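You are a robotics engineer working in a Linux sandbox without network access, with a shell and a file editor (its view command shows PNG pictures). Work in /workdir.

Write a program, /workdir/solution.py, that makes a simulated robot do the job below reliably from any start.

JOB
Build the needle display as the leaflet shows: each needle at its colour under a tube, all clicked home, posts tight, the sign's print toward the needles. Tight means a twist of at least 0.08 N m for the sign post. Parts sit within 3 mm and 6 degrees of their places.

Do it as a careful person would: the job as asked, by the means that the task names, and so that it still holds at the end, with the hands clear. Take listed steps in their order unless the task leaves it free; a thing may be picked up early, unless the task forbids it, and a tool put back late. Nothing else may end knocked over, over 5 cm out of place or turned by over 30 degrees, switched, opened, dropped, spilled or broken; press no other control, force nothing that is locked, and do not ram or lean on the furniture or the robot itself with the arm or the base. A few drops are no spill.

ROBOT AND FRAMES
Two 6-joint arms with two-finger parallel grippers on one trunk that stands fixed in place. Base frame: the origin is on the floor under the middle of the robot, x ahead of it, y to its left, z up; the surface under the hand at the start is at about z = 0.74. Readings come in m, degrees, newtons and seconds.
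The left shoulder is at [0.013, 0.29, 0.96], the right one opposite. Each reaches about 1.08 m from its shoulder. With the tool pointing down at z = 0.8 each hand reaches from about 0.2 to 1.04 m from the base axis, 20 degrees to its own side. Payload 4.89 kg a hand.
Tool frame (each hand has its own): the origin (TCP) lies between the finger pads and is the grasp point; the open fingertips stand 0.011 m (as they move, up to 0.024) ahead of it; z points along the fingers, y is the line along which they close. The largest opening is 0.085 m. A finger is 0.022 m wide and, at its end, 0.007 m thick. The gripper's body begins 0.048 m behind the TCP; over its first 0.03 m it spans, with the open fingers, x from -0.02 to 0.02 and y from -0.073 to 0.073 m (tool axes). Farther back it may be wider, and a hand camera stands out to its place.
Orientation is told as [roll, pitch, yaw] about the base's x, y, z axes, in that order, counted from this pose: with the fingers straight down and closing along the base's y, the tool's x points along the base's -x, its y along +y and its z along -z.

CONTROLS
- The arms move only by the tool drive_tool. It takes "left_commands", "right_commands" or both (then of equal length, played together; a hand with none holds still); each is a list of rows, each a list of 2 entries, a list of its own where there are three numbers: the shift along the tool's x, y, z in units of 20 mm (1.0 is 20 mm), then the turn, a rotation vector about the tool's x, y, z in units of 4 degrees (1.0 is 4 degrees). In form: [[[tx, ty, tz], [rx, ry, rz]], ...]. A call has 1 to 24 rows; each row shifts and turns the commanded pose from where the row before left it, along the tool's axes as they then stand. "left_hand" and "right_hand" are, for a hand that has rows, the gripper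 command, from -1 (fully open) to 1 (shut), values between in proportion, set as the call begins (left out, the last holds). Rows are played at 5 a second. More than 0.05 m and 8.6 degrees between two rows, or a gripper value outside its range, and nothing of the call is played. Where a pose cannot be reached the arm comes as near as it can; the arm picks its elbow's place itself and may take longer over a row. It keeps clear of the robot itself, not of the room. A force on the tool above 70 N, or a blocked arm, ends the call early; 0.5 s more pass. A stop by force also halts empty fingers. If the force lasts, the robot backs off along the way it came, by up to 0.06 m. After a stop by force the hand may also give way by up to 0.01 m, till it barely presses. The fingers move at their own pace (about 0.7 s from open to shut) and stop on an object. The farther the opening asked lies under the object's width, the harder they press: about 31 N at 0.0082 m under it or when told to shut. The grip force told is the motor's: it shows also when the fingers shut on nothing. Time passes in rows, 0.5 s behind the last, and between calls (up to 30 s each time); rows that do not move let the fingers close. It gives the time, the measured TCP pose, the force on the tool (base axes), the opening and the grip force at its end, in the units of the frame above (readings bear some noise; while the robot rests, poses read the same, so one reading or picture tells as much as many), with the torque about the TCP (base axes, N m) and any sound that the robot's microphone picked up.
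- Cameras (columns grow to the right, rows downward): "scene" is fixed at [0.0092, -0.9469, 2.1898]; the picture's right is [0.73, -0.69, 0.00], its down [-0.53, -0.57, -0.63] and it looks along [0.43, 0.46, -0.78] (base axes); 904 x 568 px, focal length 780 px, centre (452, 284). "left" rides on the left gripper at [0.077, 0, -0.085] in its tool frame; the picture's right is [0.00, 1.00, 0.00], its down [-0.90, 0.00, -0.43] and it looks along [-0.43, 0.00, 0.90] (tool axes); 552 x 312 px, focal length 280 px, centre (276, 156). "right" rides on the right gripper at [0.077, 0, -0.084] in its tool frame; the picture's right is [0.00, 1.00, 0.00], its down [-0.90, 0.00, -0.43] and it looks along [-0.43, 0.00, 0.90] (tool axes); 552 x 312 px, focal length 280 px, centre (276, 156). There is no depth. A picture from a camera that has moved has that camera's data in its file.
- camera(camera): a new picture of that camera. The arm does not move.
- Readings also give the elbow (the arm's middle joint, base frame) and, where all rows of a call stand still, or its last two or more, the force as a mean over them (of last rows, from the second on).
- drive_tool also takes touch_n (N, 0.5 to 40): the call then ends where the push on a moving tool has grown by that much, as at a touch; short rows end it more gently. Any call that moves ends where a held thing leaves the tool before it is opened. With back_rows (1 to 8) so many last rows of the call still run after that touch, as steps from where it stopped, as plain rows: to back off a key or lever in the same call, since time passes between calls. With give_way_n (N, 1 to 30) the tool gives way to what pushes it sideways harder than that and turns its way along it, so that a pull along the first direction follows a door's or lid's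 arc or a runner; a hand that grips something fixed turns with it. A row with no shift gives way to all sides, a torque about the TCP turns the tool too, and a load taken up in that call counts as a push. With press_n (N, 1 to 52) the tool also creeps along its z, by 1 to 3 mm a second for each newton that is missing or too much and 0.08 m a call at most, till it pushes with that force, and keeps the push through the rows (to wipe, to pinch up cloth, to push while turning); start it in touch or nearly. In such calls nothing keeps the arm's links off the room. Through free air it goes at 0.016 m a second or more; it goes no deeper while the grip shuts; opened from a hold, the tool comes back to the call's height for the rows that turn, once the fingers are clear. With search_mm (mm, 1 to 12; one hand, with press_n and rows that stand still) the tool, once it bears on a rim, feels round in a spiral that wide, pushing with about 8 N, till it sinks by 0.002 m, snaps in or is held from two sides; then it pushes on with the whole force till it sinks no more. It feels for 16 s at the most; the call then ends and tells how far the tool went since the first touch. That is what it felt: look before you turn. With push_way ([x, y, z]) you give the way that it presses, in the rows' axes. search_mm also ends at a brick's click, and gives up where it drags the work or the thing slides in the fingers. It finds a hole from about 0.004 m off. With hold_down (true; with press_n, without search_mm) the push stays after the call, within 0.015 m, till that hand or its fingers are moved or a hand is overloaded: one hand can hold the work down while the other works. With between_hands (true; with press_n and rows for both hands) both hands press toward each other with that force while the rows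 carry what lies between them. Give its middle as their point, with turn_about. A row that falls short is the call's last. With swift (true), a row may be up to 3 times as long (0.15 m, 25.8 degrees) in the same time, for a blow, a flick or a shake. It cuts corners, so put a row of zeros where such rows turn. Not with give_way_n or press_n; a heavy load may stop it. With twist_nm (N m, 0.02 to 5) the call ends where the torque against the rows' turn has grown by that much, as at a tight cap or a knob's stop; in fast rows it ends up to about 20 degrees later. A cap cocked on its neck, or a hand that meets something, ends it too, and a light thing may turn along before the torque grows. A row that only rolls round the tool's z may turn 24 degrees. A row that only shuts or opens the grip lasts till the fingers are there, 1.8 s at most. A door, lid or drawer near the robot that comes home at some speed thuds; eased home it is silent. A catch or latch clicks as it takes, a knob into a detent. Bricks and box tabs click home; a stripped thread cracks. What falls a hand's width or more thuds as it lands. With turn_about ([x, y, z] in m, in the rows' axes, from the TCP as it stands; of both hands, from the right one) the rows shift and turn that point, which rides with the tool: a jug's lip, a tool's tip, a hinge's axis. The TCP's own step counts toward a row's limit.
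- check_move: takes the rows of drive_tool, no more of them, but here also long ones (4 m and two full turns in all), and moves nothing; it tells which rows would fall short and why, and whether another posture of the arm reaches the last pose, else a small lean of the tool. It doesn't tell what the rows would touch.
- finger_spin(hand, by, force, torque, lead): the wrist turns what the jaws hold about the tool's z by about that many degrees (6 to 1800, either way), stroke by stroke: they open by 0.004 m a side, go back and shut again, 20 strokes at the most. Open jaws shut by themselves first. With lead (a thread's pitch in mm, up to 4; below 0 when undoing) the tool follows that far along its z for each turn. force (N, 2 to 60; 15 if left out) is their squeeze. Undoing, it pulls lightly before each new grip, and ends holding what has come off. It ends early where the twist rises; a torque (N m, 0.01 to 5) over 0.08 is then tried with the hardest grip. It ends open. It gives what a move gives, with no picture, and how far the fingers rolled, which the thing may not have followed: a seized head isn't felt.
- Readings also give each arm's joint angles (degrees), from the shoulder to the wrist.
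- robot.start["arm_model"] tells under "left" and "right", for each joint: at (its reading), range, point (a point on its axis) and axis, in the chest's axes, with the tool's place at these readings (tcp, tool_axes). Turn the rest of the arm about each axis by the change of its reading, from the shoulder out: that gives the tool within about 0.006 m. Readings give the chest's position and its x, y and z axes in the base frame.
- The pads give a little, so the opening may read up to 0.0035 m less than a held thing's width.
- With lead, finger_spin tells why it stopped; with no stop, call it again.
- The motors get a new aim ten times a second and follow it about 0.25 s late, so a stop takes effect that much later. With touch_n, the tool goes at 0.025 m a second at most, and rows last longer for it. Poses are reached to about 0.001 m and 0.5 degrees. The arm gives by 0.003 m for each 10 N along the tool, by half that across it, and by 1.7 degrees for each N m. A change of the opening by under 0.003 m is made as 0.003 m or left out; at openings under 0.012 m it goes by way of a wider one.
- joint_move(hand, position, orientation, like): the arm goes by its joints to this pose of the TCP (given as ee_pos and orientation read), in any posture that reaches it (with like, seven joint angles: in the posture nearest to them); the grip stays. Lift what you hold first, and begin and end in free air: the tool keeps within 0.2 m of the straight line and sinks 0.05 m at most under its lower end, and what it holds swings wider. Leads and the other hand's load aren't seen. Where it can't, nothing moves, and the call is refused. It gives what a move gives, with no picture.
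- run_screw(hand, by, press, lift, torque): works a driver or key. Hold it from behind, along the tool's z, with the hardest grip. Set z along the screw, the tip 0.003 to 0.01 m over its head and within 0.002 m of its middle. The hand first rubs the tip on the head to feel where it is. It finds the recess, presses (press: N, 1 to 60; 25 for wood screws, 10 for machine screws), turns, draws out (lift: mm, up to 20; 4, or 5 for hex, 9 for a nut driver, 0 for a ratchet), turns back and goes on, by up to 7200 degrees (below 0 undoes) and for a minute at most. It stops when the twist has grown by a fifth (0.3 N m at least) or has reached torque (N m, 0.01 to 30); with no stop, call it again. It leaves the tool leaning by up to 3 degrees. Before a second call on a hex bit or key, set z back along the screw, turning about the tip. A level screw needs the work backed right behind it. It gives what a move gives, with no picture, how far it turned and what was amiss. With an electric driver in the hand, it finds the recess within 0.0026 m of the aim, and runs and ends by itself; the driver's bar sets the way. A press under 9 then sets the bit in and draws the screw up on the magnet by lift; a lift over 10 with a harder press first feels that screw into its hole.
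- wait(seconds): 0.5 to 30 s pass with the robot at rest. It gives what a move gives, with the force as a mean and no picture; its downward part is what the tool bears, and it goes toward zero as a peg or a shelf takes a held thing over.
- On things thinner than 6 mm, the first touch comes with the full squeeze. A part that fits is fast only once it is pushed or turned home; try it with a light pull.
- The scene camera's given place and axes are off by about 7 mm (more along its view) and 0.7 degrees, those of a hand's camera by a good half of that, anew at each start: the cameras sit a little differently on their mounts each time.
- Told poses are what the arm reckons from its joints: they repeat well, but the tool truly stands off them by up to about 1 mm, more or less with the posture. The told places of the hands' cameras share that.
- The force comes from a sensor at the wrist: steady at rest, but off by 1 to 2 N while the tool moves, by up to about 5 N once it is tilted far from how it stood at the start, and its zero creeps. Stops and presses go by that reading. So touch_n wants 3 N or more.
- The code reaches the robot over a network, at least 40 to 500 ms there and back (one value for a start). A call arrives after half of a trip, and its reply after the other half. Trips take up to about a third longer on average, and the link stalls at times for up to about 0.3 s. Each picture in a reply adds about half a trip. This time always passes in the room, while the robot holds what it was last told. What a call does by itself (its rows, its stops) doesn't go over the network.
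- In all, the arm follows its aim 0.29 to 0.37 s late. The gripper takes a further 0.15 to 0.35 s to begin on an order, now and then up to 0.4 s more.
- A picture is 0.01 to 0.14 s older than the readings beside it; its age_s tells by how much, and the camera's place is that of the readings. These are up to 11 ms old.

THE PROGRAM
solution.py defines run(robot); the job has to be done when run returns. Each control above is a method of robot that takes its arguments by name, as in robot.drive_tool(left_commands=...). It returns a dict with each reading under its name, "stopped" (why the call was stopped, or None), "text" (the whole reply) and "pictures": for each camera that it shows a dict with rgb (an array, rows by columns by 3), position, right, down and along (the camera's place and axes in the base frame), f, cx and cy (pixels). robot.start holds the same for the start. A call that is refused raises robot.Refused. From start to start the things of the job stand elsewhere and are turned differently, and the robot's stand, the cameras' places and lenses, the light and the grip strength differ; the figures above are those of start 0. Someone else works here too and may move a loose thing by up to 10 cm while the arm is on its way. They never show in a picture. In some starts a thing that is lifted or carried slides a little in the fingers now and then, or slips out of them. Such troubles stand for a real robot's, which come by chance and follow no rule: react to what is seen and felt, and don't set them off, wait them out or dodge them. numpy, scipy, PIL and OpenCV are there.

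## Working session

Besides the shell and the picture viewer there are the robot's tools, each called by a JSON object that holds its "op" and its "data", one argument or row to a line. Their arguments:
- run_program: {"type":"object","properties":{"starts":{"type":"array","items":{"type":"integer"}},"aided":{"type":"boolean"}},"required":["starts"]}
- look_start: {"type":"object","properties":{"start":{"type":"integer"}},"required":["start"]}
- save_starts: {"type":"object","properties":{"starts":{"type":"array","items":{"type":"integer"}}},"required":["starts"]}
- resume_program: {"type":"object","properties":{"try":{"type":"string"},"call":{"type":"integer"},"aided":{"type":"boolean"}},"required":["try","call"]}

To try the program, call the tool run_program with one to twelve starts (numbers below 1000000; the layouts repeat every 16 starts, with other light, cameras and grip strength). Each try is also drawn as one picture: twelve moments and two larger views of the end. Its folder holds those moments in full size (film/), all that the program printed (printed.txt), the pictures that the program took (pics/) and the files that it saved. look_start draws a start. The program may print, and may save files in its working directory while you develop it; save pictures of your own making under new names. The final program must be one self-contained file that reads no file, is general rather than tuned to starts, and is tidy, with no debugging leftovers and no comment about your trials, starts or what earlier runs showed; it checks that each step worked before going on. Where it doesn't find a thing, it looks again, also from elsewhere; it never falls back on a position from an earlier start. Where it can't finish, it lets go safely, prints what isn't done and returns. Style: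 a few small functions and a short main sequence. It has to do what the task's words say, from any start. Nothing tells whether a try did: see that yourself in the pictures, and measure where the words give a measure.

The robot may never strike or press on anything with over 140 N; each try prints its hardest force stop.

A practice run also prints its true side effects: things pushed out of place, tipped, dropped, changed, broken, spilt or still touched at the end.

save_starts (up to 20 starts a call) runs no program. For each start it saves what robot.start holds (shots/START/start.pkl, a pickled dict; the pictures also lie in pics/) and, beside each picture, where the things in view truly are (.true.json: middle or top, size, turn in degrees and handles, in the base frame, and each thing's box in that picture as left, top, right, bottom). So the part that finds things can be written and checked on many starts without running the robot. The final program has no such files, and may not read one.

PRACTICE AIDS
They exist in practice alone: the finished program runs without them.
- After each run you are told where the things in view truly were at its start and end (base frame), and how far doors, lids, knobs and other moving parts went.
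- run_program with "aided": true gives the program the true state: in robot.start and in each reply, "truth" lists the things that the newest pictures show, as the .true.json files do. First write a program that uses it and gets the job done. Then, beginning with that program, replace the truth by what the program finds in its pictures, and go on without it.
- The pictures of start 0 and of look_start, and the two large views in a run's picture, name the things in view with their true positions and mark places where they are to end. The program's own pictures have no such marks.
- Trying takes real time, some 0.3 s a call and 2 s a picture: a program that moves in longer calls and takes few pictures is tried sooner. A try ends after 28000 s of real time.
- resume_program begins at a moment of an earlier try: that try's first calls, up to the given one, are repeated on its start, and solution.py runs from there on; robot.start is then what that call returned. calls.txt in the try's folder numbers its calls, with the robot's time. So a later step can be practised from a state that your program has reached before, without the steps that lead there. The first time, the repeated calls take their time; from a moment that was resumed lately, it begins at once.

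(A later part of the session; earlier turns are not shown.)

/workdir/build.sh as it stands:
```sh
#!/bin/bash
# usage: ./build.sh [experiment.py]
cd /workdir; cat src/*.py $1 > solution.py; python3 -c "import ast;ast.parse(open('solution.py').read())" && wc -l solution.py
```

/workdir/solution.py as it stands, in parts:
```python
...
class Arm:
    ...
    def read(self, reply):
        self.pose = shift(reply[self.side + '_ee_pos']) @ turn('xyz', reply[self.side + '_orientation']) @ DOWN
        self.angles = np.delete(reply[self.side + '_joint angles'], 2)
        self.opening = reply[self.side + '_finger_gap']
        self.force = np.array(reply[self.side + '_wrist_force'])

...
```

```bash
cd /workdir && cat src/i_job.py
```

```text
# ---------------------------------------------------------------- picking up and putting down

def feel_to(arm, pose, force=4):
    """Moves slowly until something is touched; gives the distance that was left."""
    for _ in range(2):
        if not arm.move(pose, 0.005, touch_n=force) or apart(arm.pose, pose)[0] < 0.014:
            break
    return apart(arm.pose, pose)[0]


def find_base(bench, arm, seat):
    """Measures the base's place anew from the labels by a seat."""
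    for distance, heading in ((0.2, 0), (0.3, 30), (0.36, -30)):
        point = apply(bench.base, [0.01, np.clip(seat[1, 3], -0.09, 0.09), 0])
        view = look_at(bench, arm, point, distance, heading, 10)
        labels = find_labels(view)
        if len(labels) > 3:
            bench.base = rough_base(view, labels)
            return
    raise Trouble('the base is not where it was')


def look_closely(bench, plan):
    """Fits the part's pose to a view from the side and to one from over the grasp; tells if the plan still holds."""
    arm, part, before, tool = plan.arm, plan.part, plan.part.pose, plan.part.pose @ plan.grasp.pose
    across = (part.pose if part.rolls else tool)[:3, 1]
    heading = (np.degrees(np.arctan2(across[1], across[0])) + 90) % 180 - 90
    middle = apply(part.pose, part.shape.length / 2 * UP)
    views = [look_at(bench, arm, middle, 0.28 if part.kind == 'sign' else 0.2, heading, 20)]
    travel(bench, arm, backed(tool, HANDLING[part.kind].rise), plan.grasp.width + WIDE)
    views.append(arm.look())
    fitted = fit_sign(part, views, bench.released) if part.kind == 'sign' else fit_rod(part, views)
    if fitted.clarity < (1 if part.rolls else 0.65) or scores(part.shape, [part.pose], views[1:])[0] < 0.08:
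        raise Trouble('a part is not where it was')
    return (near(before, part.pose, 0.012, 12)
            and access(arm, part.pose, part.kind, plan.grasp, WIDE, bench.things(part)) > min(0, plan.merit) - 0.002)


def reach_down(bench, arm, tool, rise):
    """Lowers the fingers straight down to a pose, feeling for anything in their way."""
    bench.tried.append(tool)
    arm.settle(backed(tool, rise))
    if feel_to(arm, tool) > 0.003:
        raise Trouble('the fingers met something on their way down')


def way_up(bench, arm, tool, rise):
    """The way up from a grasp. A part from near the table's edge is first drawn inwards, low over the table."""
    inwards = bench.base[0, 3] - 0.02 - tool[0, 3]
    for share, height in grid((1, 0.7, 0.4), (0.025, 0.045)) if inwards > 0.02 else []:
        low, far = raised(tool, height), shift(share * inwards, 0, 0) @ tool
        way = [low] + line(low, raised(far, height), 0.02) + line(raised(far, height), raised(far, rise), 0.02)
        if room(arm, [arm.joints(pose) for pose in way], arm.opening, bench.things(), arm.held) > 0.006:
            return way
    return [raised(tool, 0.03), raised(tool, rise)]


def take_hold(arm, part, grasp):
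    """Shuts the fingers on a part, which centres it between them."""
    held = Thing(part.kind, inverse(arm.pose) @ part.pose)
    held.pose[1, 3] = inverse(grasp.pose)[1, 3]
    arm.grip(0)
    if abs(arm.opening - grasp.width) > 0.004:
        raise Trouble('the fingers did not get hold of a part')
    arm.held, arm.source = held, part.pose


def pick_up(bench, plan):
    arm, part = plan.arm, plan.part
    tool, rise = part.pose @ plan.grasp.pose, HANDLING[part.kind].rise
    reach_down(bench, arm, tool, rise)
    take_hold(arm, part, plan.grasp)
    bench.loose.remove(part)
    if part.kind in COLOURS and part.standing:
        bench.pegs.append(Thing('peg', part.pose))
    arm.drive([raised(tool, z) for z in (0.003, 0.008, 0.016)] + way_up(bench, arm, tool, rise))


def let_go(arm):
    """Opens the fingers a little and leaves upwards."""
    rise = HANDLING[arm.held.kind].rise
    arm.part_gone()
    arm.grip(arm.opening + NARROW)
    arm.move(backed(arm.pose, rise), 0.015)


def set_down(bench, arm, goal):
    tool, kind = goal @ inverse(arm.held.pose), arm.held.kind
    travel(bench, arm, raised(tool, HANDLING[kind].rise))
    arm.settle(raised(tool, HANDLING[kind].rise))
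    feel_to(arm, raised(tool, -0.008), 3)
    bench.loose.append(Thing(kind, goal))
    let_go(arm)


def lay_down(bench, plan, _):
    pick_up(bench, plan)
    set_down(bench, plan.arm, plan.goal)


def hand_over(bench, plan, _):
    """Stands a fallen sign up: the other arm takes it by its top edge and sets it down."""
    giver, taker = plan.arm, bench.other(plan.arm)
    pick_up(bench, plan)
    travel(bench, giver, plan.goal @ inverse(giver.held.pose))
    sign = Thing('sign', giver.pose @ giver.held.pose)
    _, grasp = best((taker.joints(sign.pose @ grasp.pose, -6) is not None, grasp)
                    for grasp in seating_grasps(Thing('sign', np.eye(4))))
    tool = sign.pose @ grasp.pose
    if not go(bench, taker, tool @ shift(0, 0, -0.07), 0.045) or feel_to(taker, tool) > 0.003:
        raise Trouble('the second hand does not get to the sign')
    take_hold(taker, sign, grasp)
    giver.held, taker.source = None, bench.base @ shift(-0.1, 0, TABLE - BASE_TOP)
    giver.grip(0.06)
    giver.move(giver.pose @ shift(0, 0, -0.07), 0.015)
    put_aside(bench, taker)


def put_aside(bench, arm):
    """Sets what an arm holds down on bare table, upright or lying as the part and the grasp allow."""
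    part, grasp, things = arm.held, Grasp(inverse(arm.held.pose), arm.opening), bench.things()
    for standing in {'post': [False], 'sign': [True]}.get(part.kind, [True, False]):
        for pose, angle in itertools.product(resting_places(bench, arm, part.kind, standing), part.spins):
            if access(arm, raised(pose, 0.008), part.kind, spun(grasp, angle), NARROW, things) > 0.002:
                return set_down(bench, arm, pose @ turn('z', angle))
    set_down(bench, arm, arm.source)


# ---------------------------------------------------------------- seating

def push(arm, force):
    arm.move(raised(arm.pose, -0.006 - YIELD * force), 0.0015, touch_n=force)


def search(arm, force, width):
    """Bears the held part down lightly and feels round for the way in; tells if it sank."""
    return arm.drive([arm.pose] * 3, press_n=force, search_mm=width, push_way=list(arm.pose[:3, :3].T @ -UP))


def height_over(arm, tool):
    return arm.pose[2, 3] - tool[2, 3]


def click_home(arm, tool):
    """Pushes a needle or a tube into its seat, where the tool has this pose; tells if it clicked."""
    unloaded, clicks = arm.force, arm.bench.clicks
    feel_to(arm, raised(tool, -0.006))
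    for force, width in ((20, 0), (20, 3), (22, 0), (24, 5), (26, 0))[int(height_over(arm, tool) > 0.0035):]:
        if arm.bench.clicks != clicks or height_over(arm, tool) > 0.024:
            break
        if width:
            search(arm, force, width)
        else:
            push(arm, force)
        arm.relax(unloaded)
    return arm.bench.clicks > clicks


def find_hole(arm, tool):
    """Touches the base beside a hole with the post, then dips it in ever farther round; tells if it went in."""
    unloaded, beside = arm.force, shift(0.008, 0, 0) @ tool
    arm.settle(raised(beside, 0.03))
    top = feel_to(arm, raised(beside, -0.008)) - 0.008
    for count, k in enumerate([*range(10), *range(20), *range(10), *range(50)]):
        spot = shift(apply(turn('z', 137.5 * count), [0.0007 * np.sqrt(k + 0.3 * (count > 0)), 0, top])) @ tool
        arm.move(raised(arm.pose, 0.004))
        arm.settle(raised(spot, 0.004))
        feel_to(arm, raised(spot, -0.011))
        if height_over(arm, spot) < -0.003:
            arm.relax(unloaded)
            return True
        top += np.clip(height_over(arm, spot), -0.0003, 0.0003)
    return False


def slip_on(arm, tool):
    """Lowers the sign onto the posts' pins; tells if it went all the way."""
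    unloaded = arm.force
    for _ in range(2):
        feel_to(arm, raised(tool, -0.006))
    for width in (3, 5, 7):
        if 0.005 < height_over(arm, tool) < 0.024:
            search(arm, 10, width)
            arm.relax(unloaded)
    return abs(height_over(arm, tool)) < 0.005


def hover(bench, arm, goal):
    """Carries the held part to right over its seat; gives the tool's pose for it to be home."""
    tool = bench.base @ goal @ inverse(arm.held.pose)
    travel(bench, arm, raised(tool, HANDLING[arm.held.kind].rise))
    arm.settle(raised(tool, HANDLING[arm.held.kind].rise))
    return tool


def seat_held(bench, arm, tool, name):
    """Brings the held part home from over its seat, and leaves it there."""
    kind = arm.held.kind
    if not {'post': find_hole, 'sign': slip_on}.get(kind, click_home)(arm, tool):
        arm.move(raised(tool, HANDLING[kind].rise), 0.005)
        raise Trouble('the %s did not go into its seat' % name)
    let_go(arm)
    bench.fitted[name] = SEATS[name]


def insert(bench, plan, name):
    """Picks a part up and puts it into the seat of this name."""
    arm = plan.arm
    pick_up(bench, plan)
    tool, view = hover(bench, arm, plan.goal), arm.look()
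    labels = find_labels(view)
    if labels and not labels_in_place(view, labels.items(), bench.base, 0.005):
        find_base(bench, arm, plan.goal)
        tool = hover(bench, arm, plan.goal)
    seat_held(bench, arm, tool, name)


def press_again(bench, name):
    """Presses a fitted needle or tube down and tries it with a light pull; if it gives, it is seated anew."""
    kind, seat = SEATS[name]
    find_base(bench, bench.arms_for(apply(bench.base, seat[:3, 3]))[0], seat)
    del bench.fitted[name]
    part, rise = Thing(kind, bench.base @ seat), HANDLING[kind].rise
    plan = max((plan for arm in bench.arms for plan in direct_plans(bench, arm, [part], seat)), key=lambda p: p.merit)
    arm, tool = plan.arm, part.pose @ plan.grasp.pose
    travel(bench, arm, backed(tool, rise), plan.grasp.width + WIDE)
    reach_down(bench, arm, tool, rise)
    unloaded = arm.force
    take_hold(arm, part, plan.grasp)
    push(arm, 22)
    arm.relax(unloaded)
    if arm.move(raised(arm.pose, 0.006), 0.0005, touch_n=3):
        let_go(arm)
        bench.fitted[name] = SEATS[name]
    else:
        seat_held(bench, arm, tool, name)


def make_up_for_pops(bench):
    """Presses the needles and tubes again, from the place of the last pop outwards, until no click is missing."""
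    due, parts = sum(kind not in ('post', 'sign') for kind, _ in bench.fitted.values()), bench.exposed()
    for name in 2 * sorted(parts.keys() - {'sign'}, key=lambda name: apart(parts[name].pose, bench.last_pop)[0]):
        if bench.clicks < due:
            press_again(bench, name)
    if bench.clicks < due:
        print('Not done: a part was heard to pop out, and was not found.')
        bench.clicks = due


def fill(bench, names):
    """Fills these seats, shifting parts first where they lie awkwardly."""
    for _ in range(5 * len(names) + 3):
        make_up_for_pops(bench)
        if not bench.lacking(names):
            return
        plan, name = choose(bench, bench.lacking(names))
        if plan.action is insert:
            find_base(bench, plan.arm, plan.goal)
        if look_closely(bench, plan):
            plan.action(bench, plan, name)
    raise Trouble('the parts do not stay where they are seen')


# ---------------------------------------------------------------- tightening

PITCH, TWIST, POST_WIDTH = 0.001, 0.15, 0.016


def stroke(post, lean, start, sweep):
    """The tool poses of one clockwise stroke on a post."""
    grasp = grasp_on(POST_WIDTH, 0.08, lean, 0.01 * np.sin(np.radians(lean)))
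    return [post @ shift(0, 0, -PITCH * angle / 360) @ spun(grasp, start - angle).pose
            for angle in range(0, sweep + 1, 8)]


def best_stroke(bench, arm, post):
    """The most upright and longest stroke that the arm has reach and room for."""
    things = [thing for thing in bench.things() if not near(thing.pose, post, 0.001, 1)]
    for lean, sweep, start in itertools.product((0, 10, 20, 30), (192, 120), range(-180, 180, 15)):
        way = stroke(post, lean, start, sweep)
        postures = [arm.joints(pose) for pose in way + [raised(way[0], HANDLING['post'].rise)]]
        if room(arm, postures, POST_WIDTH + WIDE, things) > 0.004 and np.abs(np.diff(postures[:-1], axis=0)).max() < 20:
            return way
    raise Trouble('there is no room to turn a post')


def tighten(bench, name):
    """Screws a post in, stroke by stroke, until it resists from the start of a stroke too."""
    seat, rise = SEATS[name][1], HANDLING['post'].rise
    arm = bench.arms_for(apply(bench.base, seat[:3, 3]))[0]
    find_base(bench, arm, seat)
    way, resisted = best_stroke(bench, arm, bench.base @ seat), False
    travel(bench, arm, raised(way[0], rise), POST_WIDTH + WIDE)
    reach_down(bench, arm, way[0], rise)
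    for _ in range(24):
        arm.grip(0)
        if abs(arm.opening - POST_WIDTH) > 0.003:
            del bench.fitted[name]
            raise Trouble('the %s is not in its hole' % name)
        resisted, resisted_before = arm.drive(way[1:], twist_nm=TWIST), resisted
        reached = np.argmin([apart(arm.pose, pose)[1] for pose in way])
        drift = (arm.pose - way[reached])[:3, 3] * [0.5, 0.5, 0]
        way = [shift(drift) @ pose for pose in way]
        arm.grip(POST_WIDTH + WIDE)
        if resisted and resisted_before and reached < 5:
            bench.tight.add(name)
            arm.move(raised(arm.pose, rise), 0.015)
            return
        arm.drive(way[reached:0:-2] + way[:1], swift=True)
    raise Trouble('the %s does not get tight' % name)


# ---------------------------------------------------------------- the job

STAGES = [list(SEATS)[:7], list(SEATS)[7:14], ['left post'], ['right post'], ['sign']]
SURVEY_HEADINGS = [[0], [0], [0, -150], [35], [-35, 150], [0], [20, -150]]      # by the setbacks in a row


def inspect(bench):
    """Looks the display over; a seat that turns out to be empty counts as not filled."""
    arm = max(bench.arms, key=lambda arm: arm.pose[0, 3])
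    views = [look_at(bench, arm, apply(bench.base, [0.02, 0, 0.04]), 0.3, heading, 35) for heading in (-15, 15)]
    bench.base = best_base(views)
    shown = bench.exposed()
    for name, part in shown.items():
        backwards = name == 'sign' and lettering(part, -1, views) < 0
        if backwards or scores(part.shape, [part.pose], views, 0.002)[0] < 0.2:
            del bench.fitted[name]
    if bench.lacking(shown):
        raise Trouble('not in place: ' + ', '.join(bench.lacking(shown)))


def build(bench):
    """Does what is left of the leaflet's steps, and takes the hands away."""
    for names in STAGES:
        fill(bench, names)
        if names[0].endswith('post'):
            if names[0] not in bench.tight:
                tighten(bench, names[0])
        elif 'sign' in names or 'sign' not in bench.released:       # a fallen sign may hide the other parts
            inspect(bench)
    for arm in bench.arms:
        park(bench, arm)


def free_hand(bench, arm):
    """Leaves a hand empty and well above the table."""
    if not arm.held:
        arm.grip(arm.opening + NARROW)
    arm.move(raised(arm.pose, max(0, TABLE + 0.16 - arm.pose[2, 3])), 0.015)
    if arm.held:
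        put_aside(bench, arm)


def worked(robot, step, *arguments):
    try:
        step(*arguments)
    except (Trouble, ValueError, IndexError, robot.Refused) as trouble:
        print('Setback: %s.' % trouble)
        return False
    return True


def run(robot):
    bench, setbacks, most = Bench(robot), 0, 0
    while setbacks < len(SURVEY_HEADINGS):
        if worked(robot, survey, bench, SURVEY_HEADINGS[setbacks]) and worked(robot, build, bench):
            return
        for arm in bench.arms:
            worked(robot, free_hand, bench, arm)
        setbacks = 1 if len(bench.fitted) > most else setbacks + 1
        most = max(most, len(bench.fitted))
    loose_posts = [name + ' tight' for name in ('left post', 'right post') if name not in bench.tight]
    print('Not done:', ', '.join(bench.lacking() + loose_posts) or 'the last check')
```

```bash
cd /workdir && ls runs | tail -12; grep -n "" runs/036_start136/log.txt | grep -n -i -E "spin|twist" | cut -c1-220 | head -40
```

```text
031_start114
031_start115
032_start112
033_start112
034_start112
035_start113
036_start118
036_start121
036_start128
036_start129
036_start130
036_start136
177:177:   #443 l t1069 {'twist_nm': 0.15} off [-0.0,0.4,0.1] 0.3deg F [-0.5,-0.2,0.5] T [-0.04,-0.09,0.01] gap 15.7 
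180:180:   #447 l t1079 {'twist_nm': 0.15} off [-0.0,0.3,-0.0] 0.2deg F [-0.1,-0.3,0.4] T [-0.02,-0.08,0.01] gap 15.7 
183:183:   #451 l t1089 {'twist_nm': 0.15} off [-0.1,0.2,0.1] 0.2deg F [-0.8,0.3,0.2] T [-0.01,-0.04,-0.02] gap 15.7 
186:186:   #455 l t1100 {'twist_nm': 0.15} off [-0.3,0.0,-0.2] 0.3deg F [-1.6,0.5,-2.0] T [-0.01,-0.08,-0.03] gap 15.7 
189:189:   #459 l t1112 {'twist_nm': 0.15} off [-0.3,-0.6,-0.4] 0.2deg F [-1.5,0.4,-1.8] T [-0.01,-0.07,-0.03] gap 15.7 
192:192:   #463 l t1122 {'twist_nm': 0.15} off [-0.3,-0.2,-0.8] 0.1deg F [-1.1,-2.7,0.3] T [0.06,-0.07,-0.01] gap 15.7 
195:195:   #467 l t1132 {'twist_nm': 0.15} off [-0.5,-0.4,-0.5] 0.2deg F [-1.0,0.6,-1.9] T [-0.06,-0.06,-0.01] gap 15.7 
198:198:   #471 l t1143 {'twist_nm': 0.15} off [0.1,1.0,-0.5] 0.3deg F [0.1,2.6,0.2] T [0.23,-0.09,0.0] gap 15.7 
201:201:   #475 l t1153 {'twist_nm': 0.15} off [-0.2,-0.2,-0.0] 0.2deg F [-0.1,0.0,0.2] T [-0.07,-0.04,0.01] gap 15.7 
204:204:   #479 l t1163 {'twist_nm': 0.15} off [-0.9,-0.5,-0.0] 0.3deg F [-0.9,0.3,-0.1] T [-0.02,-0.01,0.0] gap 15.7 
207:207:   #483 l t1173 {'twist_nm': 0.15} off [-0.6,0.3,-0.6] 0.1deg F [0.4,-0.1,0.4] T [-0.05,0.09,-0.01] gap 15.7 
210:210:   #487 l t1182 {'twist_nm': 0.15} off [-0.2,-0.2,-0.0] 0.2deg F [-0.4,3.1,0.5] T [-0.03,0.03,0.12] gap 15.7 
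213:213:   #491 l t1189 {'twist_nm': 0.15} off [-2.3,-2.7,0.4] 113.1deg F [-0.5,-0.1,0.5] T [-0.09,-0.06,-0.16] gap 15.7 row 3: the torque grew by the amount asked
216:216:   #495 l t1195 {'twist_nm': 0.15} off [-2.1,-2.8,0.5] 111.3deg F [-0.1,0.4,0.5] T [-0.04,-0.02,-0.16] gap 15.7 row 3: the torque grew by the amount asked
232:232:   #539 r t1280 {'twist_nm': 0.15} off [-1.3,-1.2,0.6] 0.6deg F [-2.3,-2.1,-0.1] T [0.02,0.18,0.03] gap 15.7 
235:235:   #543 r t1293 {'twist_nm': 0.15} off [0.1,-0.1,-0.3] 0.3deg F [0.5,0.2,-3.8] T [0.01,0.08,0.0] gap 15.7 
238:238:   #547 r t1307 {'twist_nm': 0.15} off [-0.4,-0.1,-0.9] 0.5deg F [0.8,-0.3,-5.4] T [0.01,-0.02,0.02] gap 16.0 
241:241:   #551 r t1321 {'twist_nm': 0.15} off [-0.4,-0.1,2.8] 0.3deg F [-2.9,-2.8,2.6] T [0.05,0.26,0.04] gap 15.7 
244:244:   #555 r t1334 {'twist_nm': 0.15} off [0.1,-0.3,-2.9] 0.2deg F [0.5,-1.5,-9.2] T [0.06,0.01,0.03] gap 16.0 
247:247:   #559 r t1346 {'twist_nm': 0.15} off [1.4,0.5,2.7] 0.4deg F [7.1,-0.4,1.4] T [0.05,-0.18,0.04] gap 15.7 
250:250:   #563 r t1359 {'twist_nm': 0.15} off [0.0,0.2,-2.2] 0.3deg F [0.8,-2.1,-7.7] T [-0.1,-0.2,0.04] gap 15.7 
253:253:   #567 r t1369 {'twist_nm': 0.15} off [-0.9,-1.2,1.6] 103.0deg F [-0.1,-1.2,-1.4] T [0.0,0.05,-0.14] gap 16.0 row 12: the torque grew by the amount asked
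256:256:   #571 r t1376 {'twist_nm': 0.15} off [-0.4,0.2,0.2] 176.9deg F [-0.8,1.2,-1.2] T [0.04,0.04,-0.12] gap 16.0 row 3: the torque grew by the amount asked
```

```bash
cd /workdir && ./build.sh && awk 'length > 120 {print FILENAME": "FNR": "length}' solution.py; python3 -m pyflakes solution.py 2>&1 | head; python3 - <<'E'
import ast,re
s=open('/workdir/solution.py').read()
t=ast.parse(s)
names=[]
for n in ast.walk(t):
    if isinstance(n,(ast.FunctionDef,ast.ClassDef)): names.append(n.name)
for n in t.body:
    if isinstance(n,ast.Assign):
        for x in ast.walk(n.targets[0]):
            if isinstance(x,ast.Name): names.append(x.id)
for n in set(names):
    if len(re.findall(r'\b'+n+r'\b',s))<2: print('unused',n)
E
grep -n -i -E "truth|open\(|pickle|debug|start [0-9]|trial|aided" solution.py; md5sum solution.py
```

```text
1559 solution.py
python3.13: No module named pyflakes
964c7bac25b83dcfce7f45ff91957dff  solution.py
```

{"op": "run_program", "data": {
  "starts": [140,141,142,143,144,145]
}}

```text
start 140: the program ran to its end; ended at 1466 s after 633 calls; force stops 0; side effects: none; picture: runs/037_start140/film.png
truly, at the start (base frame, m): header sign middle [0.724, -0.023, 0.757], turned 103.0 degrees; white sample needle middle [0.859, 0.301, 0.779], turned -75.0 degrees; pink sample needle middle [0.811, 0.265, 0.779], turned -75.0 degrees; yellow sample needle middle [0.871, 0.257, 0.779], turned -75.0 degrees; green sample needle middle [0.788, 0.352, 0.779], turned -75.0 degrees; blue sample needle middle [0.822, 0.221, 0.779], turned -75.0 degrees; purple sample needle middle [0.8, 0.308, 0.779], turned -75.0 degrees; orange sample needle middle [0.848, 0.344, 0.779], turned -75.0 degrees; cover tube middle [0.732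, -0.247, 0.789], turned -90.0 degrees; cover tube middle [0.681, -0.354, 0.752], turned -71.0 degrees; cover tube middle [0.757, -0.428, 0.752], turned -96.0 degrees; cover tube middle [0.718, -0.474, 0.752], turned 139.0 degrees; cover tube middle [0.807, -0.289, 0.764], turned -72.0 degrees; cover tube middle [0.84, -0.329, 0.752], turned -31.0 degrees; cover tube middle [0.785, -0.484, 0.752], turned 157.0 degrees; sign post middle [0.9, -0.274, 0.805], turned -73.0 degrees
truly, at the end (base frame, m): header sign middle [0.876, -0.002, 0.876], turned -91.0 degrees; white sample needle middle [0.835, 0.125, 0.799], turned -89.0 degrees; pink sample needle middle [0.835, 0.083, 0.799], turned -90.0 degrees; yellow sample needle middle [0.834, 0.041, 0.799], turned -106.0 degrees; green sample needle middle [0.833, -0.001, 0.799], turned -90.0 degrees; blue sample needle middle [0.833, -0.043, 0.799], turned -140.0 degrees; purple sample needle middle [0.832, -0.085, 0.799], turned -121.0 degrees; orange sample needle middle [0.831, -0.127, 0.799], turned -105.0 degrees; cover tube middle [0.835, 0.125, 0.802], turned -61.0 degrees; cover tube middle [0.833, -0.001, 0.802], turned -121.0 degrees; cover tube middle [0.831, -0.127, 0.802], turned -61.0 degrees; cover tube middle [0.834, 0.041, 0.802], turned -91.0 degrees; cover tube middle [0.833, -0.043, 0.802], turned -151.0 degrees; cover tube middle [0.832, -0.085, 0.802], turned 29.0 degrees; cover tube middle [0.835, 0.083, 0.802], turned -107.0 degrees; sign post middle [0.878, 0.157, 0.815], turned -41.0 degrees
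Setback: no part for the orange tube is to be seen, or to be got at.

start 141: the program ran to its end; ended at 1458 s after 639 calls; force stops 0; side effects: none; picture: runs/037_start141/film.png
truly, at the start (base frame, m): header sign middle [0.665, 0.033, 0.757], turned -76.0 degrees; white sample needle middle [0.867, 0.371, 0.779], turned -85.0 degrees; pink sample needle middle [0.813, 0.344, 0.779], turned -85.0 degrees; yellow sample needle middle [0.871, 0.326, 0.779], turned -85.0 degrees; green sample needle middle [0.805, 0.434, 0.779], turned -85.0 degrees; blue sample needle middle [0.817, 0.299, 0.779], turned -85.0 degrees; purple sample needle middle [0.809, 0.389, 0.779], turned -85.0 degrees; orange sample needle middle [0.863, 0.416, 0.779], turned -85.0 degrees; cover tube middle [0.627, -0.214, 0.752], turned 125.0 degrees; cover tube middle [0.619, -0.274, 0.752], turned 71.0 degrees; cover tube middle [0.677, -0.298, 0.752], turned -97.0 degrees; cover tube middle [0.711, -0.464, 0.752], turned 140.0 degrees; cover tube middle [0.832, -0.331, 0.789], turned -91.0 degrees; cover tube middle [0.831, -0.376, 0.789], turned -91.0 degrees; cover tube middle [0.83, -0.448, 0.764], turned 82.0 degrees; sign post middle [0.924, -0.303, 0.805], turned -60.0 degrees
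truly, at the end (base frame, m): header sign middle [0.877, 0.0, 0.876], turned -90.0 degrees; white sample needle middle [0.836, 0.126, 0.799], turned -97.0 degrees; pink sample needle middle [0.836, 0.084, 0.799], turned -98.0 degrees; yellow sample needle middle [0.836, 0.042, 0.799], turned -123.0 degrees; green sample needle middle [0.835, 0.0, 0.799], turned -123.0 degrees; blue sample needle middle [0.835, -0.042, 0.799], turned -136.0 degrees; purple sample needle middle [0.834, -0.084, 0.799], turned -175.0 degrees; orange sample needle middle [0.834, -0.126, 0.799], turned -99.0 degrees; cover tube middle [0.834, -0.084, 0.802], turned 90.0 degrees; cover tube middle [0.836, 0.042, 0.802], turned -94.0 degrees; cover tube middle [0.835, 0.0, 0.802], turned -120.0 degrees; cover tube middle [0.835, -0.042, 0.802], turned 120.0 degrees; cover tube middle [0.836, 0.084, 0.802], turned -46.0 degrees; cover tube middle [0.836, 0.126, 0.802], turned 1.0 degrees; cover tube middle [0.834, -0.126, 0.802], turned -123.0 degrees; sign post middle [0.879, 0.158, 0.815], turned -30.0 degrees
Setback: a part is not where it was.

start 142: the program ran to its end; ended at 2181 s after 884 calls; force stops 0; side effects: none; picture: runs/037_start142/film.png
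truly, at the start (base frame, m): header sign middle [0.697, 0.004, 0.757], turned -113.0 degrees; white sample needle middle [0.773, 0.337, 0.779], turned -74.0 degrees; pink sample needle middle [0.725, 0.3, 0.779], turned -74.0 degrees; yellow sample needle middle [0.785, 0.293, 0.779], turned -74.0 degrees; green sample needle middle [0.701, 0.387, 0.779], turned -74.0 degrees; blue sample needle middle [0.737, 0.257, 0.779], turned -74.0 degrees; purple sample needle middle [0.713, 0.343, 0.779], turned -74.0 degrees; orange sample needle middle [0.761, 0.38, 0.779], turned -74.0 degrees; cover tube middle [0.709, -0.206, 0.752], turned 117.0 degrees; cover tube middle [0.689, -0.287, 0.752], turned -93.0 degrees; cover tube middle [0.732, -0.337, 0.789], turned -90.0 degrees; cover tube middle [0.694, -0.374, 0.752], turned 93.0 degrees; cover tube middle [0.776, -0.237, 0.764], turned 165.0 degrees; cover tube middle [0.836, -0.288, 0.752], turned 88.0 degrees; cover tube middle [0.854, -0.385, 0.752], turned 169.0 degrees; sign post middle [0.994, -0.254, 0.805], turned -58.0 degrees
truly, at the end (base frame, m): header sign middle [0.877, -0.001, 0.876], turned -90.0 degrees; white sample needle middle [0.835, 0.126, 0.799], turned -89.0 degrees; pink sample needle middle [0.835, 0.084, 0.799], turned -85.0 degrees; yellow sample needle middle [0.835, 0.042, 0.799], turned -122.0 degrees; green sample needle middle [0.836, 0.0, 0.799], turned -104.0 degrees; blue sample needle middle [0.836, -0.042, 0.799], turned -140.0 degrees; purple sample needle middle [0.836, -0.084, 0.799], turned 177.0 degrees; orange sample needle middle [0.836, -0.126, 0.799], turned -100.0 degrees; cover tube middle [0.836, -0.042, 0.802], turned 56.0 degrees; cover tube middle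 [0.836, -0.084, 0.802], turned -118.0 degrees; cover tube middle [0.835, 0.126, 0.802], turned -60.0 degrees; cover tube middle [0.836, -0.126, 0.802], turned -128.0 degrees; cover tube middle [0.836, 0.0, 0.802], turned -89.0 degrees; cover tube middle [0.835, 0.084, 0.802], turned -145.0 degrees; cover tube middle [0.835, 0.042, 0.802], turned -88.0 degrees; sign post middle [0.877, 0.158, 0.815], turned -28.0 degrees
Setback: a part slipped out of the fingers.
Setback: a part slipped out of the fingers.
Setback: a part is not where it was.
Setback: the fingers did not get hold of a part.

start 143: the program ran to its end; ended at 1429 s after 640 calls; force stops 0; side effects: none; picture: runs/037_start143/film.png
truly, at the start (base frame, m): header sign middle [0.673, -0.02, 0.757], turned 104.0 degrees; white sample needle middle [0.815, 0.282, 0.779], turned -91.0 degrees; pink sample needle middle [0.759, 0.261, 0.779], turned -91.0 degrees; yellow sample needle middle [0.814, 0.237, 0.779], turned -91.0 degrees; green sample needle middle [0.76, 0.351, 0.779], turned -91.0 degrees; blue sample needle middle [0.758, 0.216, 0.779], turned -91.0 degrees; purple sample needle middle [0.759, 0.306, 0.779], turned -91.0 degrees; orange sample needle middle [0.816, 0.327, 0.779], turned -91.0 degrees; cover tube middle [0.765, -0.196, 0.752], turned 55.0 degrees; cover tube middle [0.621, -0.366, 0.752], turned -115.0 degrees; cover tube middle [0.652, -0.422, 0.752], turned -87.0 degrees; cover tube middle [0.704, -0.487, 0.752], turned 15.0 degrees; cover tube middle [0.788, -0.32, 0.789], turned -90.0 degrees; cover tube middle [0.788, -0.365, 0.789], turned -90.0 degrees; cover tube middle [0.79, -0.439, 0.764], turned 54.0 degrees; sign post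 middle [0.992, -0.254, 0.805], turned -104.0 degrees
truly, at the end (base frame, m): header sign middle [0.876, -0.05, 0.876], turned -91.0 degrees; white sample needle middle [0.835, 0.077, 0.799], turned -107.0 degrees; pink sample needle middle [0.835, 0.035, 0.799], turned -107.0 degrees; yellow sample needle middle [0.834, -0.007, 0.799], turned -107.0 degrees; green sample needle middle [0.833, -0.049, 0.799], turned -124.0 degrees; blue sample needle middle [0.832, -0.091, 0.799], turned -138.0 degrees; purple sample needle middle [0.832, -0.133, 0.799], turned 175.0 degrees; orange sample needle middle [0.831, -0.175, 0.799], turned -123.0 degrees; cover tube middle [0.831, -0.175, 0.802], turned -121.0 degrees; cover tube middle [0.834, -0.007, 0.802], turned -120.0 degrees; cover tube middle [0.832, -0.091, 0.802], turned -106.0 degrees; cover tube middle [0.832, -0.133, 0.802], turned -104.0 degrees; cover tube middle [0.835, 0.077, 0.802], turned -16.0 degrees; cover tube middle [0.835, 0.035, 0.802], turned -31.0 degrees; cover tube middle [0.833, -0.049, 0.802], turned -121.0 degrees; sign post middle [0.872, -0.208, 0.815], turned -113.0 degrees
Setback: the fingers met something on their way down.

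start 144: the program ran to its end; ended at 1799 s after 645 calls; force stops 0; side effects: none; picture: runs/037_start144/film.png
truly, at the start (base frame, m): header sign middle [0.705, -0.053, 0.757], turned -76.0 degrees; white sample needle middle [0.84, 0.243, 0.779], turned -83.0 degrees; pink sample needle middle [0.787, 0.214, 0.779], turned -83.0 degrees; yellow sample needle middle [0.845, 0.198, 0.779], turned -83.0 degrees; green sample needle middle [0.776, 0.304, 0.779], turned -83.0 degrees; blue sample needle middle [0.792, 0.17, 0.779], turned -83.0 degrees; purple sample needle middle [0.781, 0.259, 0.779], turned -83.0 degrees; orange sample needle middle [0.835, 0.288, 0.779], turned -83.0 degrees; cover tube middle [0.677, -0.341, 0.752], turned -166.0 degrees; cover tube middle [0.634, -0.391, 0.752], turned -15.0 degrees; cover tube middle [0.689, -0.477, 0.752], turned 179.0 degrees; cover tube middle [0.663, -0.512, 0.752], turned 179.0 degrees; cover tube middle [0.782, -0.288, 0.752], turned 46.0 degrees; cover tube middle [0.799, -0.387, 0.764], turned 99.0 degrees; cover tube middle [0.796, -0.495, 0.764], turned -120.0 degrees; sign post middle [0.954, -0.354, 0.805], turned -69.0 degrees
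truly, at the end (base frame, m): header sign middle [0.875, -0.1, 0.876], turned -91.0 degrees; white sample needle middle [0.835, 0.026, 0.799], turned -86.0 degrees; pink sample needle middle [0.835, -0.016, 0.799], turned -96.0 degrees; yellow sample needle middle [0.834, -0.058, 0.799], turned -140.0 degrees; green sample needle middle [0.834, -0.1, 0.799], turned -114.0 degrees; blue sample needle middle [0.833, -0.142, 0.799], turned -132.0 degrees; purple sample needle middle [0.833, -0.184, 0.799], turned -53.0 degrees; orange sample needle middle [0.832, -0.226, 0.799], turned -113.0 degrees; cover tube middle [0.834, -0.1, 0.802], turned -73.0 degrees; cover tube middle [0.835, -0.016, 0.802], turned -120.0 degrees; cover tube middle [0.832, -0.226, 0.802], turned -165.0 degrees; cover tube middle [0.833, -0.184, 0.802], turned -136.0 degrees; cover tube middle [0.835, 0.026, 0.802], turned -121.0 degrees; cover tube middle [0.834, -0.058, 0.802], turned -121.0 degrees; cover tube middle [0.833, -0.142, 0.802], turned -90.0 degrees; sign post middle [0.877, 0.058, 0.815], turned -38.0 degrees

start 145: the program ran to its end; ended at 1701 s after 654 calls; force stops 0; side effects: none; picture: runs/037_start145/film.png
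truly, at the start (base frame, m): header sign middle [0.62, -0.054, 0.757], turned 92.0 degrees; white sample needle middle [0.903, 0.409, 0.779], turned -92.0 degrees; pink sample needle middle [0.846, 0.389, 0.779], turned -92.0 degrees; yellow sample needle middle [0.902, 0.364, 0.779], turned -92.0 degrees; green sample needle middle [0.85, 0.479, 0.779], turned -92.0 degrees; blue sample needle middle [0.845, 0.344, 0.779], turned -92.0 degrees; purple sample needle middle [0.848, 0.434, 0.779], turned -92.0 degrees; orange sample needle middle [0.905, 0.454, 0.779], turned -92.0 degrees; cover tube middle [0.695, -0.157, 0.764], turned -112.0 degrees; cover tube middle [0.702, -0.222, 0.789], turned -80.0 degrees; cover tube middle [0.748, -0.322, 0.764], turned 170.0 degrees; cover tube middle [0.754, -0.429, 0.752], turned 158.0 degrees; cover tube middle [0.799, -0.167, 0.759], turned 128.0 degrees; cover tube middle [0.816, -0.218, 0.759], turned 143.0 degrees; cover tube middle [0.793, -0.305, 0.764], turned 164.0 degrees; sign post middle [0.864, -0.171, 0.805], turned -80.0 degrees
truly, at the end (base frame, m): header sign middle [0.876, 0.049, 0.876], turned -90.0 degrees; white sample needle middle [0.835, 0.176, 0.799], turned -125.0 degrees; pink sample needle middle [0.835, 0.134, 0.799], turned -124.0 degrees; yellow sample needle middle [0.835, 0.092, 0.799], turned -124.0 degrees; green sample needle middle [0.835, 0.05, 0.799], turned -126.0 degrees; blue sample needle middle [0.835, 0.008, 0.799], turned -113.0 degrees; purple sample needle middle [0.835, -0.034, 0.799], turned -170.0 degrees; cover tube middle [0.835, 0.008, 0.802], turned -104.0 degrees; cover tube middle [0.835, 0.176, 0.802], turned -45.0 degrees; cover tube middle [0.835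, -0.034, 0.802], turned -152.0 degrees; cover tube middle [0.835, 0.134, 0.802], turned -106.0 degrees; cover tube middle [0.835, -0.076, 0.802], turned 155.0 degrees; cover tube middle [0.835, 0.05, 0.802], turned -30.0 degrees; cover tube middle [0.835, 0.092, 0.802], turned -165.0 degrees; sign post middle [0.876, -0.109, 0.815], turned -81.0 degrees; sign post middle [0.877, 0.207, 0.815], turned -49.0 degrees
Setback: a part slipped out of the fingers.
```

View /workdir/runs/037_start140/film.png

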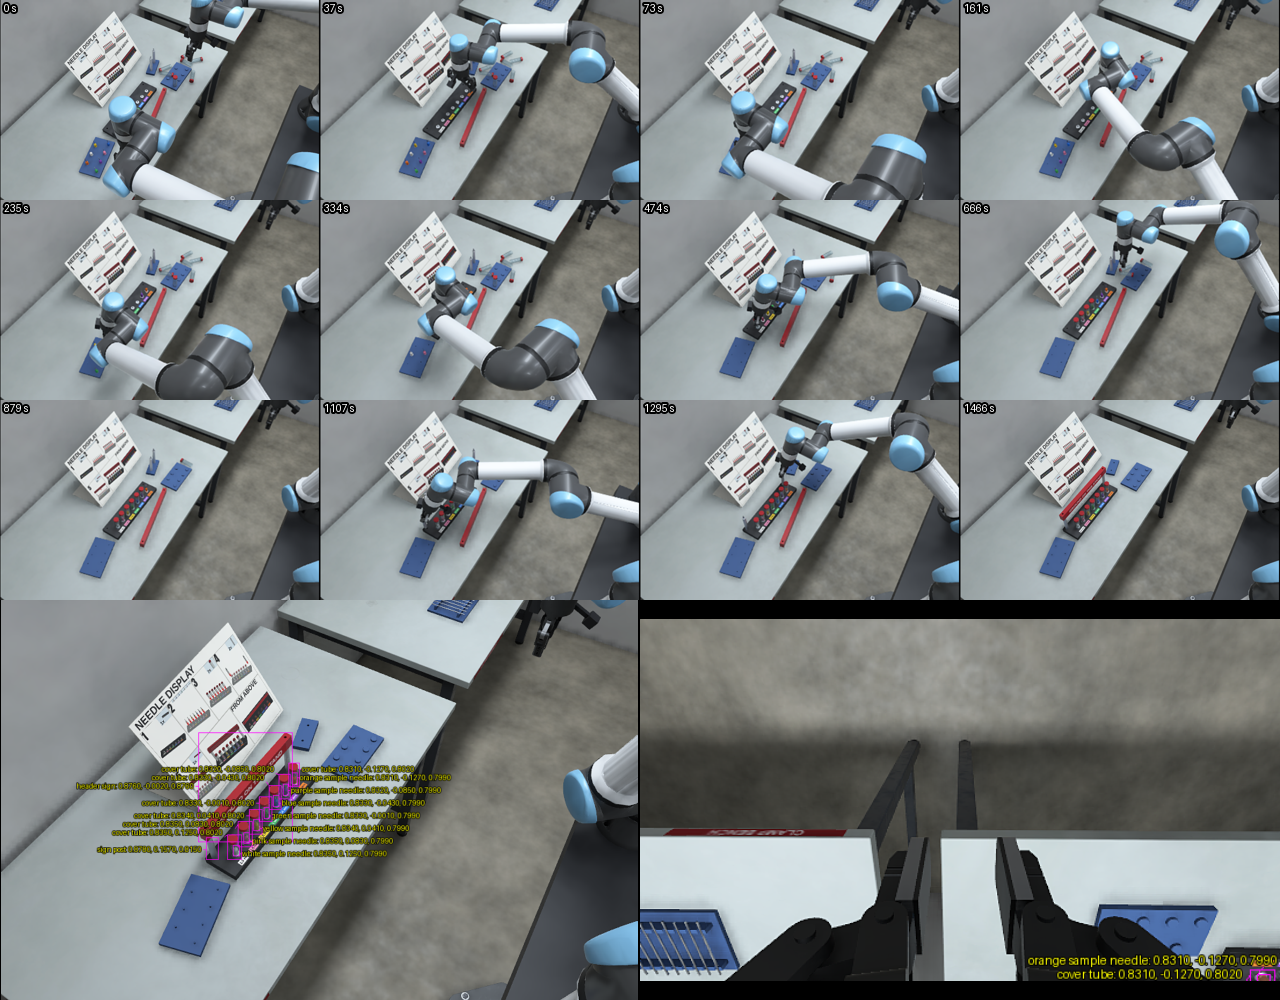

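```bash
cd /workdir; ls runs/037_start140 runs/037_start140/film; head -c 1500 runs/037_start140/calls.txt; echo; tail -5 runs/037_start140/calls.txt | cut -c1-300; cat runs/037_start140/printed.txt
```

```text
runs/037_start140:
calls.txt
film
film.png
pics
printed.txt
solution.py

runs/037_start140/film:
00_0s.png
01_37s.png
02_73s.png
03_161s.png
04_235s.png
05_334s.png
06_474s.png
07_666s.png
08_879s.png
09_1107s.png
10_1295s.png
11_1466s.png
1 1.6 s drive_tool
2 6.5 s drive_tool
3 9.4 s drive_tool
4 9.5 s camera
5 12.5 s drive_tool
6 12.6 s camera
7 15.4 s drive_tool
8 15.4 s camera
9 17.8 s drive_tool
10 17.9 s camera
11 20.5 s drive_tool
12 20.6 s camera
13 23.1 s drive_tool
14 23.2 s camera
15 25.0 s drive_tool
16 25.0 s camera
17 27.6 s drive_tool
18 27.7 s camera
19 30.4 s drive_tool
20 30.5 s camera
21 36.8 s drive_tool
22 36.9 s camera
23 42.0 s drive_tool
24 42.1 s camera
25 47.3 s drive_tool
26 47.4 s camera
27 49.9 s drive_tool
28 55.5 s drive_tool
29 58.5 s drive_tool
30 61.7 s drive_tool
31 61.8 s camera
32 64.8 s drive_tool
33 64.8 s camera
34 67.6 s drive_tool
35 67.7 s camera
36 70.1 s drive_tool
37 70.1 s camera
38 72.7 s drive_tool
39 72.8 s camera
40 75.3 s drive_tool
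41 75.4 s camera
42 77.1 s drive_tool
43 77.2 s camera
44 79.8 s drive_tool
45 79.8 s camera
46 82.4 s drive_tool
47 82.5 s camera
48 88.5 s drive_tool
49 88.5 s camera
50 93.8 s drive_tool
51 93.8 s camera
52 99.0 s drive_tool
53 99.1 s camera
54 134.2 s drive_tool
55 134.2 s camera
56 139.9 s drive_tool
57 139.9 s camera
58 145.2 s drive_tool
59 145.3 s camera
60 146.4 s drive_tool
61 147.3 s drive_tool
62 148.2 s drive_tool
63 151.5 s drive_tool
64 153.0 s drive_tool
65 154.7 s drive_tool
66 159.6 s drive_tool
67 160.5 s drive_tool
68 161.4 s drive_tool
69 162.3 s drive_tool
70 163.2 s drive_tool
71 163.3 s camera
72 167.0 s drive_tool
73 169.6 s drive_tool
74 170.9 s drive_tool
75 172.4 s drive_tool
76 177.3 s drive_tool
77 177
629 1455.8 s camera
630 1458.2 s drive_tool
631 1458.3 s camera
632 1464.5 s drive_tool
633 1466.4 s drive_tool
Setback: no part for the orange tube is to be seen, or to be got at.
```

```bash
cd /workdir && ls runs/037_start141/pics | tail -4; cat > endv.py <<'E'
import sys,glob,cv2,numpy as np
rows=[]
for d in sys.argv[1:]:
    p=sorted(glob.glob(d+'/pics/*.png')+glob.glob(d+'/pics/*.jpg'))
    a=cv2.imread(sorted(glob.glob(d+'/film/11_*'))[0])
    a=cv2.resize(a,(int(a.shape[1]*312/a.shape[0]),312))
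    hand=[x for x in p if 'scene' not in x][-2:]
    r=np.hstack([a]+[cv2.resize(cv2.imread(x),(552,312)) for x in hand])
    cv2.putText(r,d.split('/')[-1],(4,18),0,.6,(0,255,255),2)
    rows.append(r)
cv2.imwrite('view/end.png',np.vstack(rows))
E
python3 endv.py runs/037_start14[0-5]
```

```text
693_left.json
693_left.png
695_left.json
695_left.png
```

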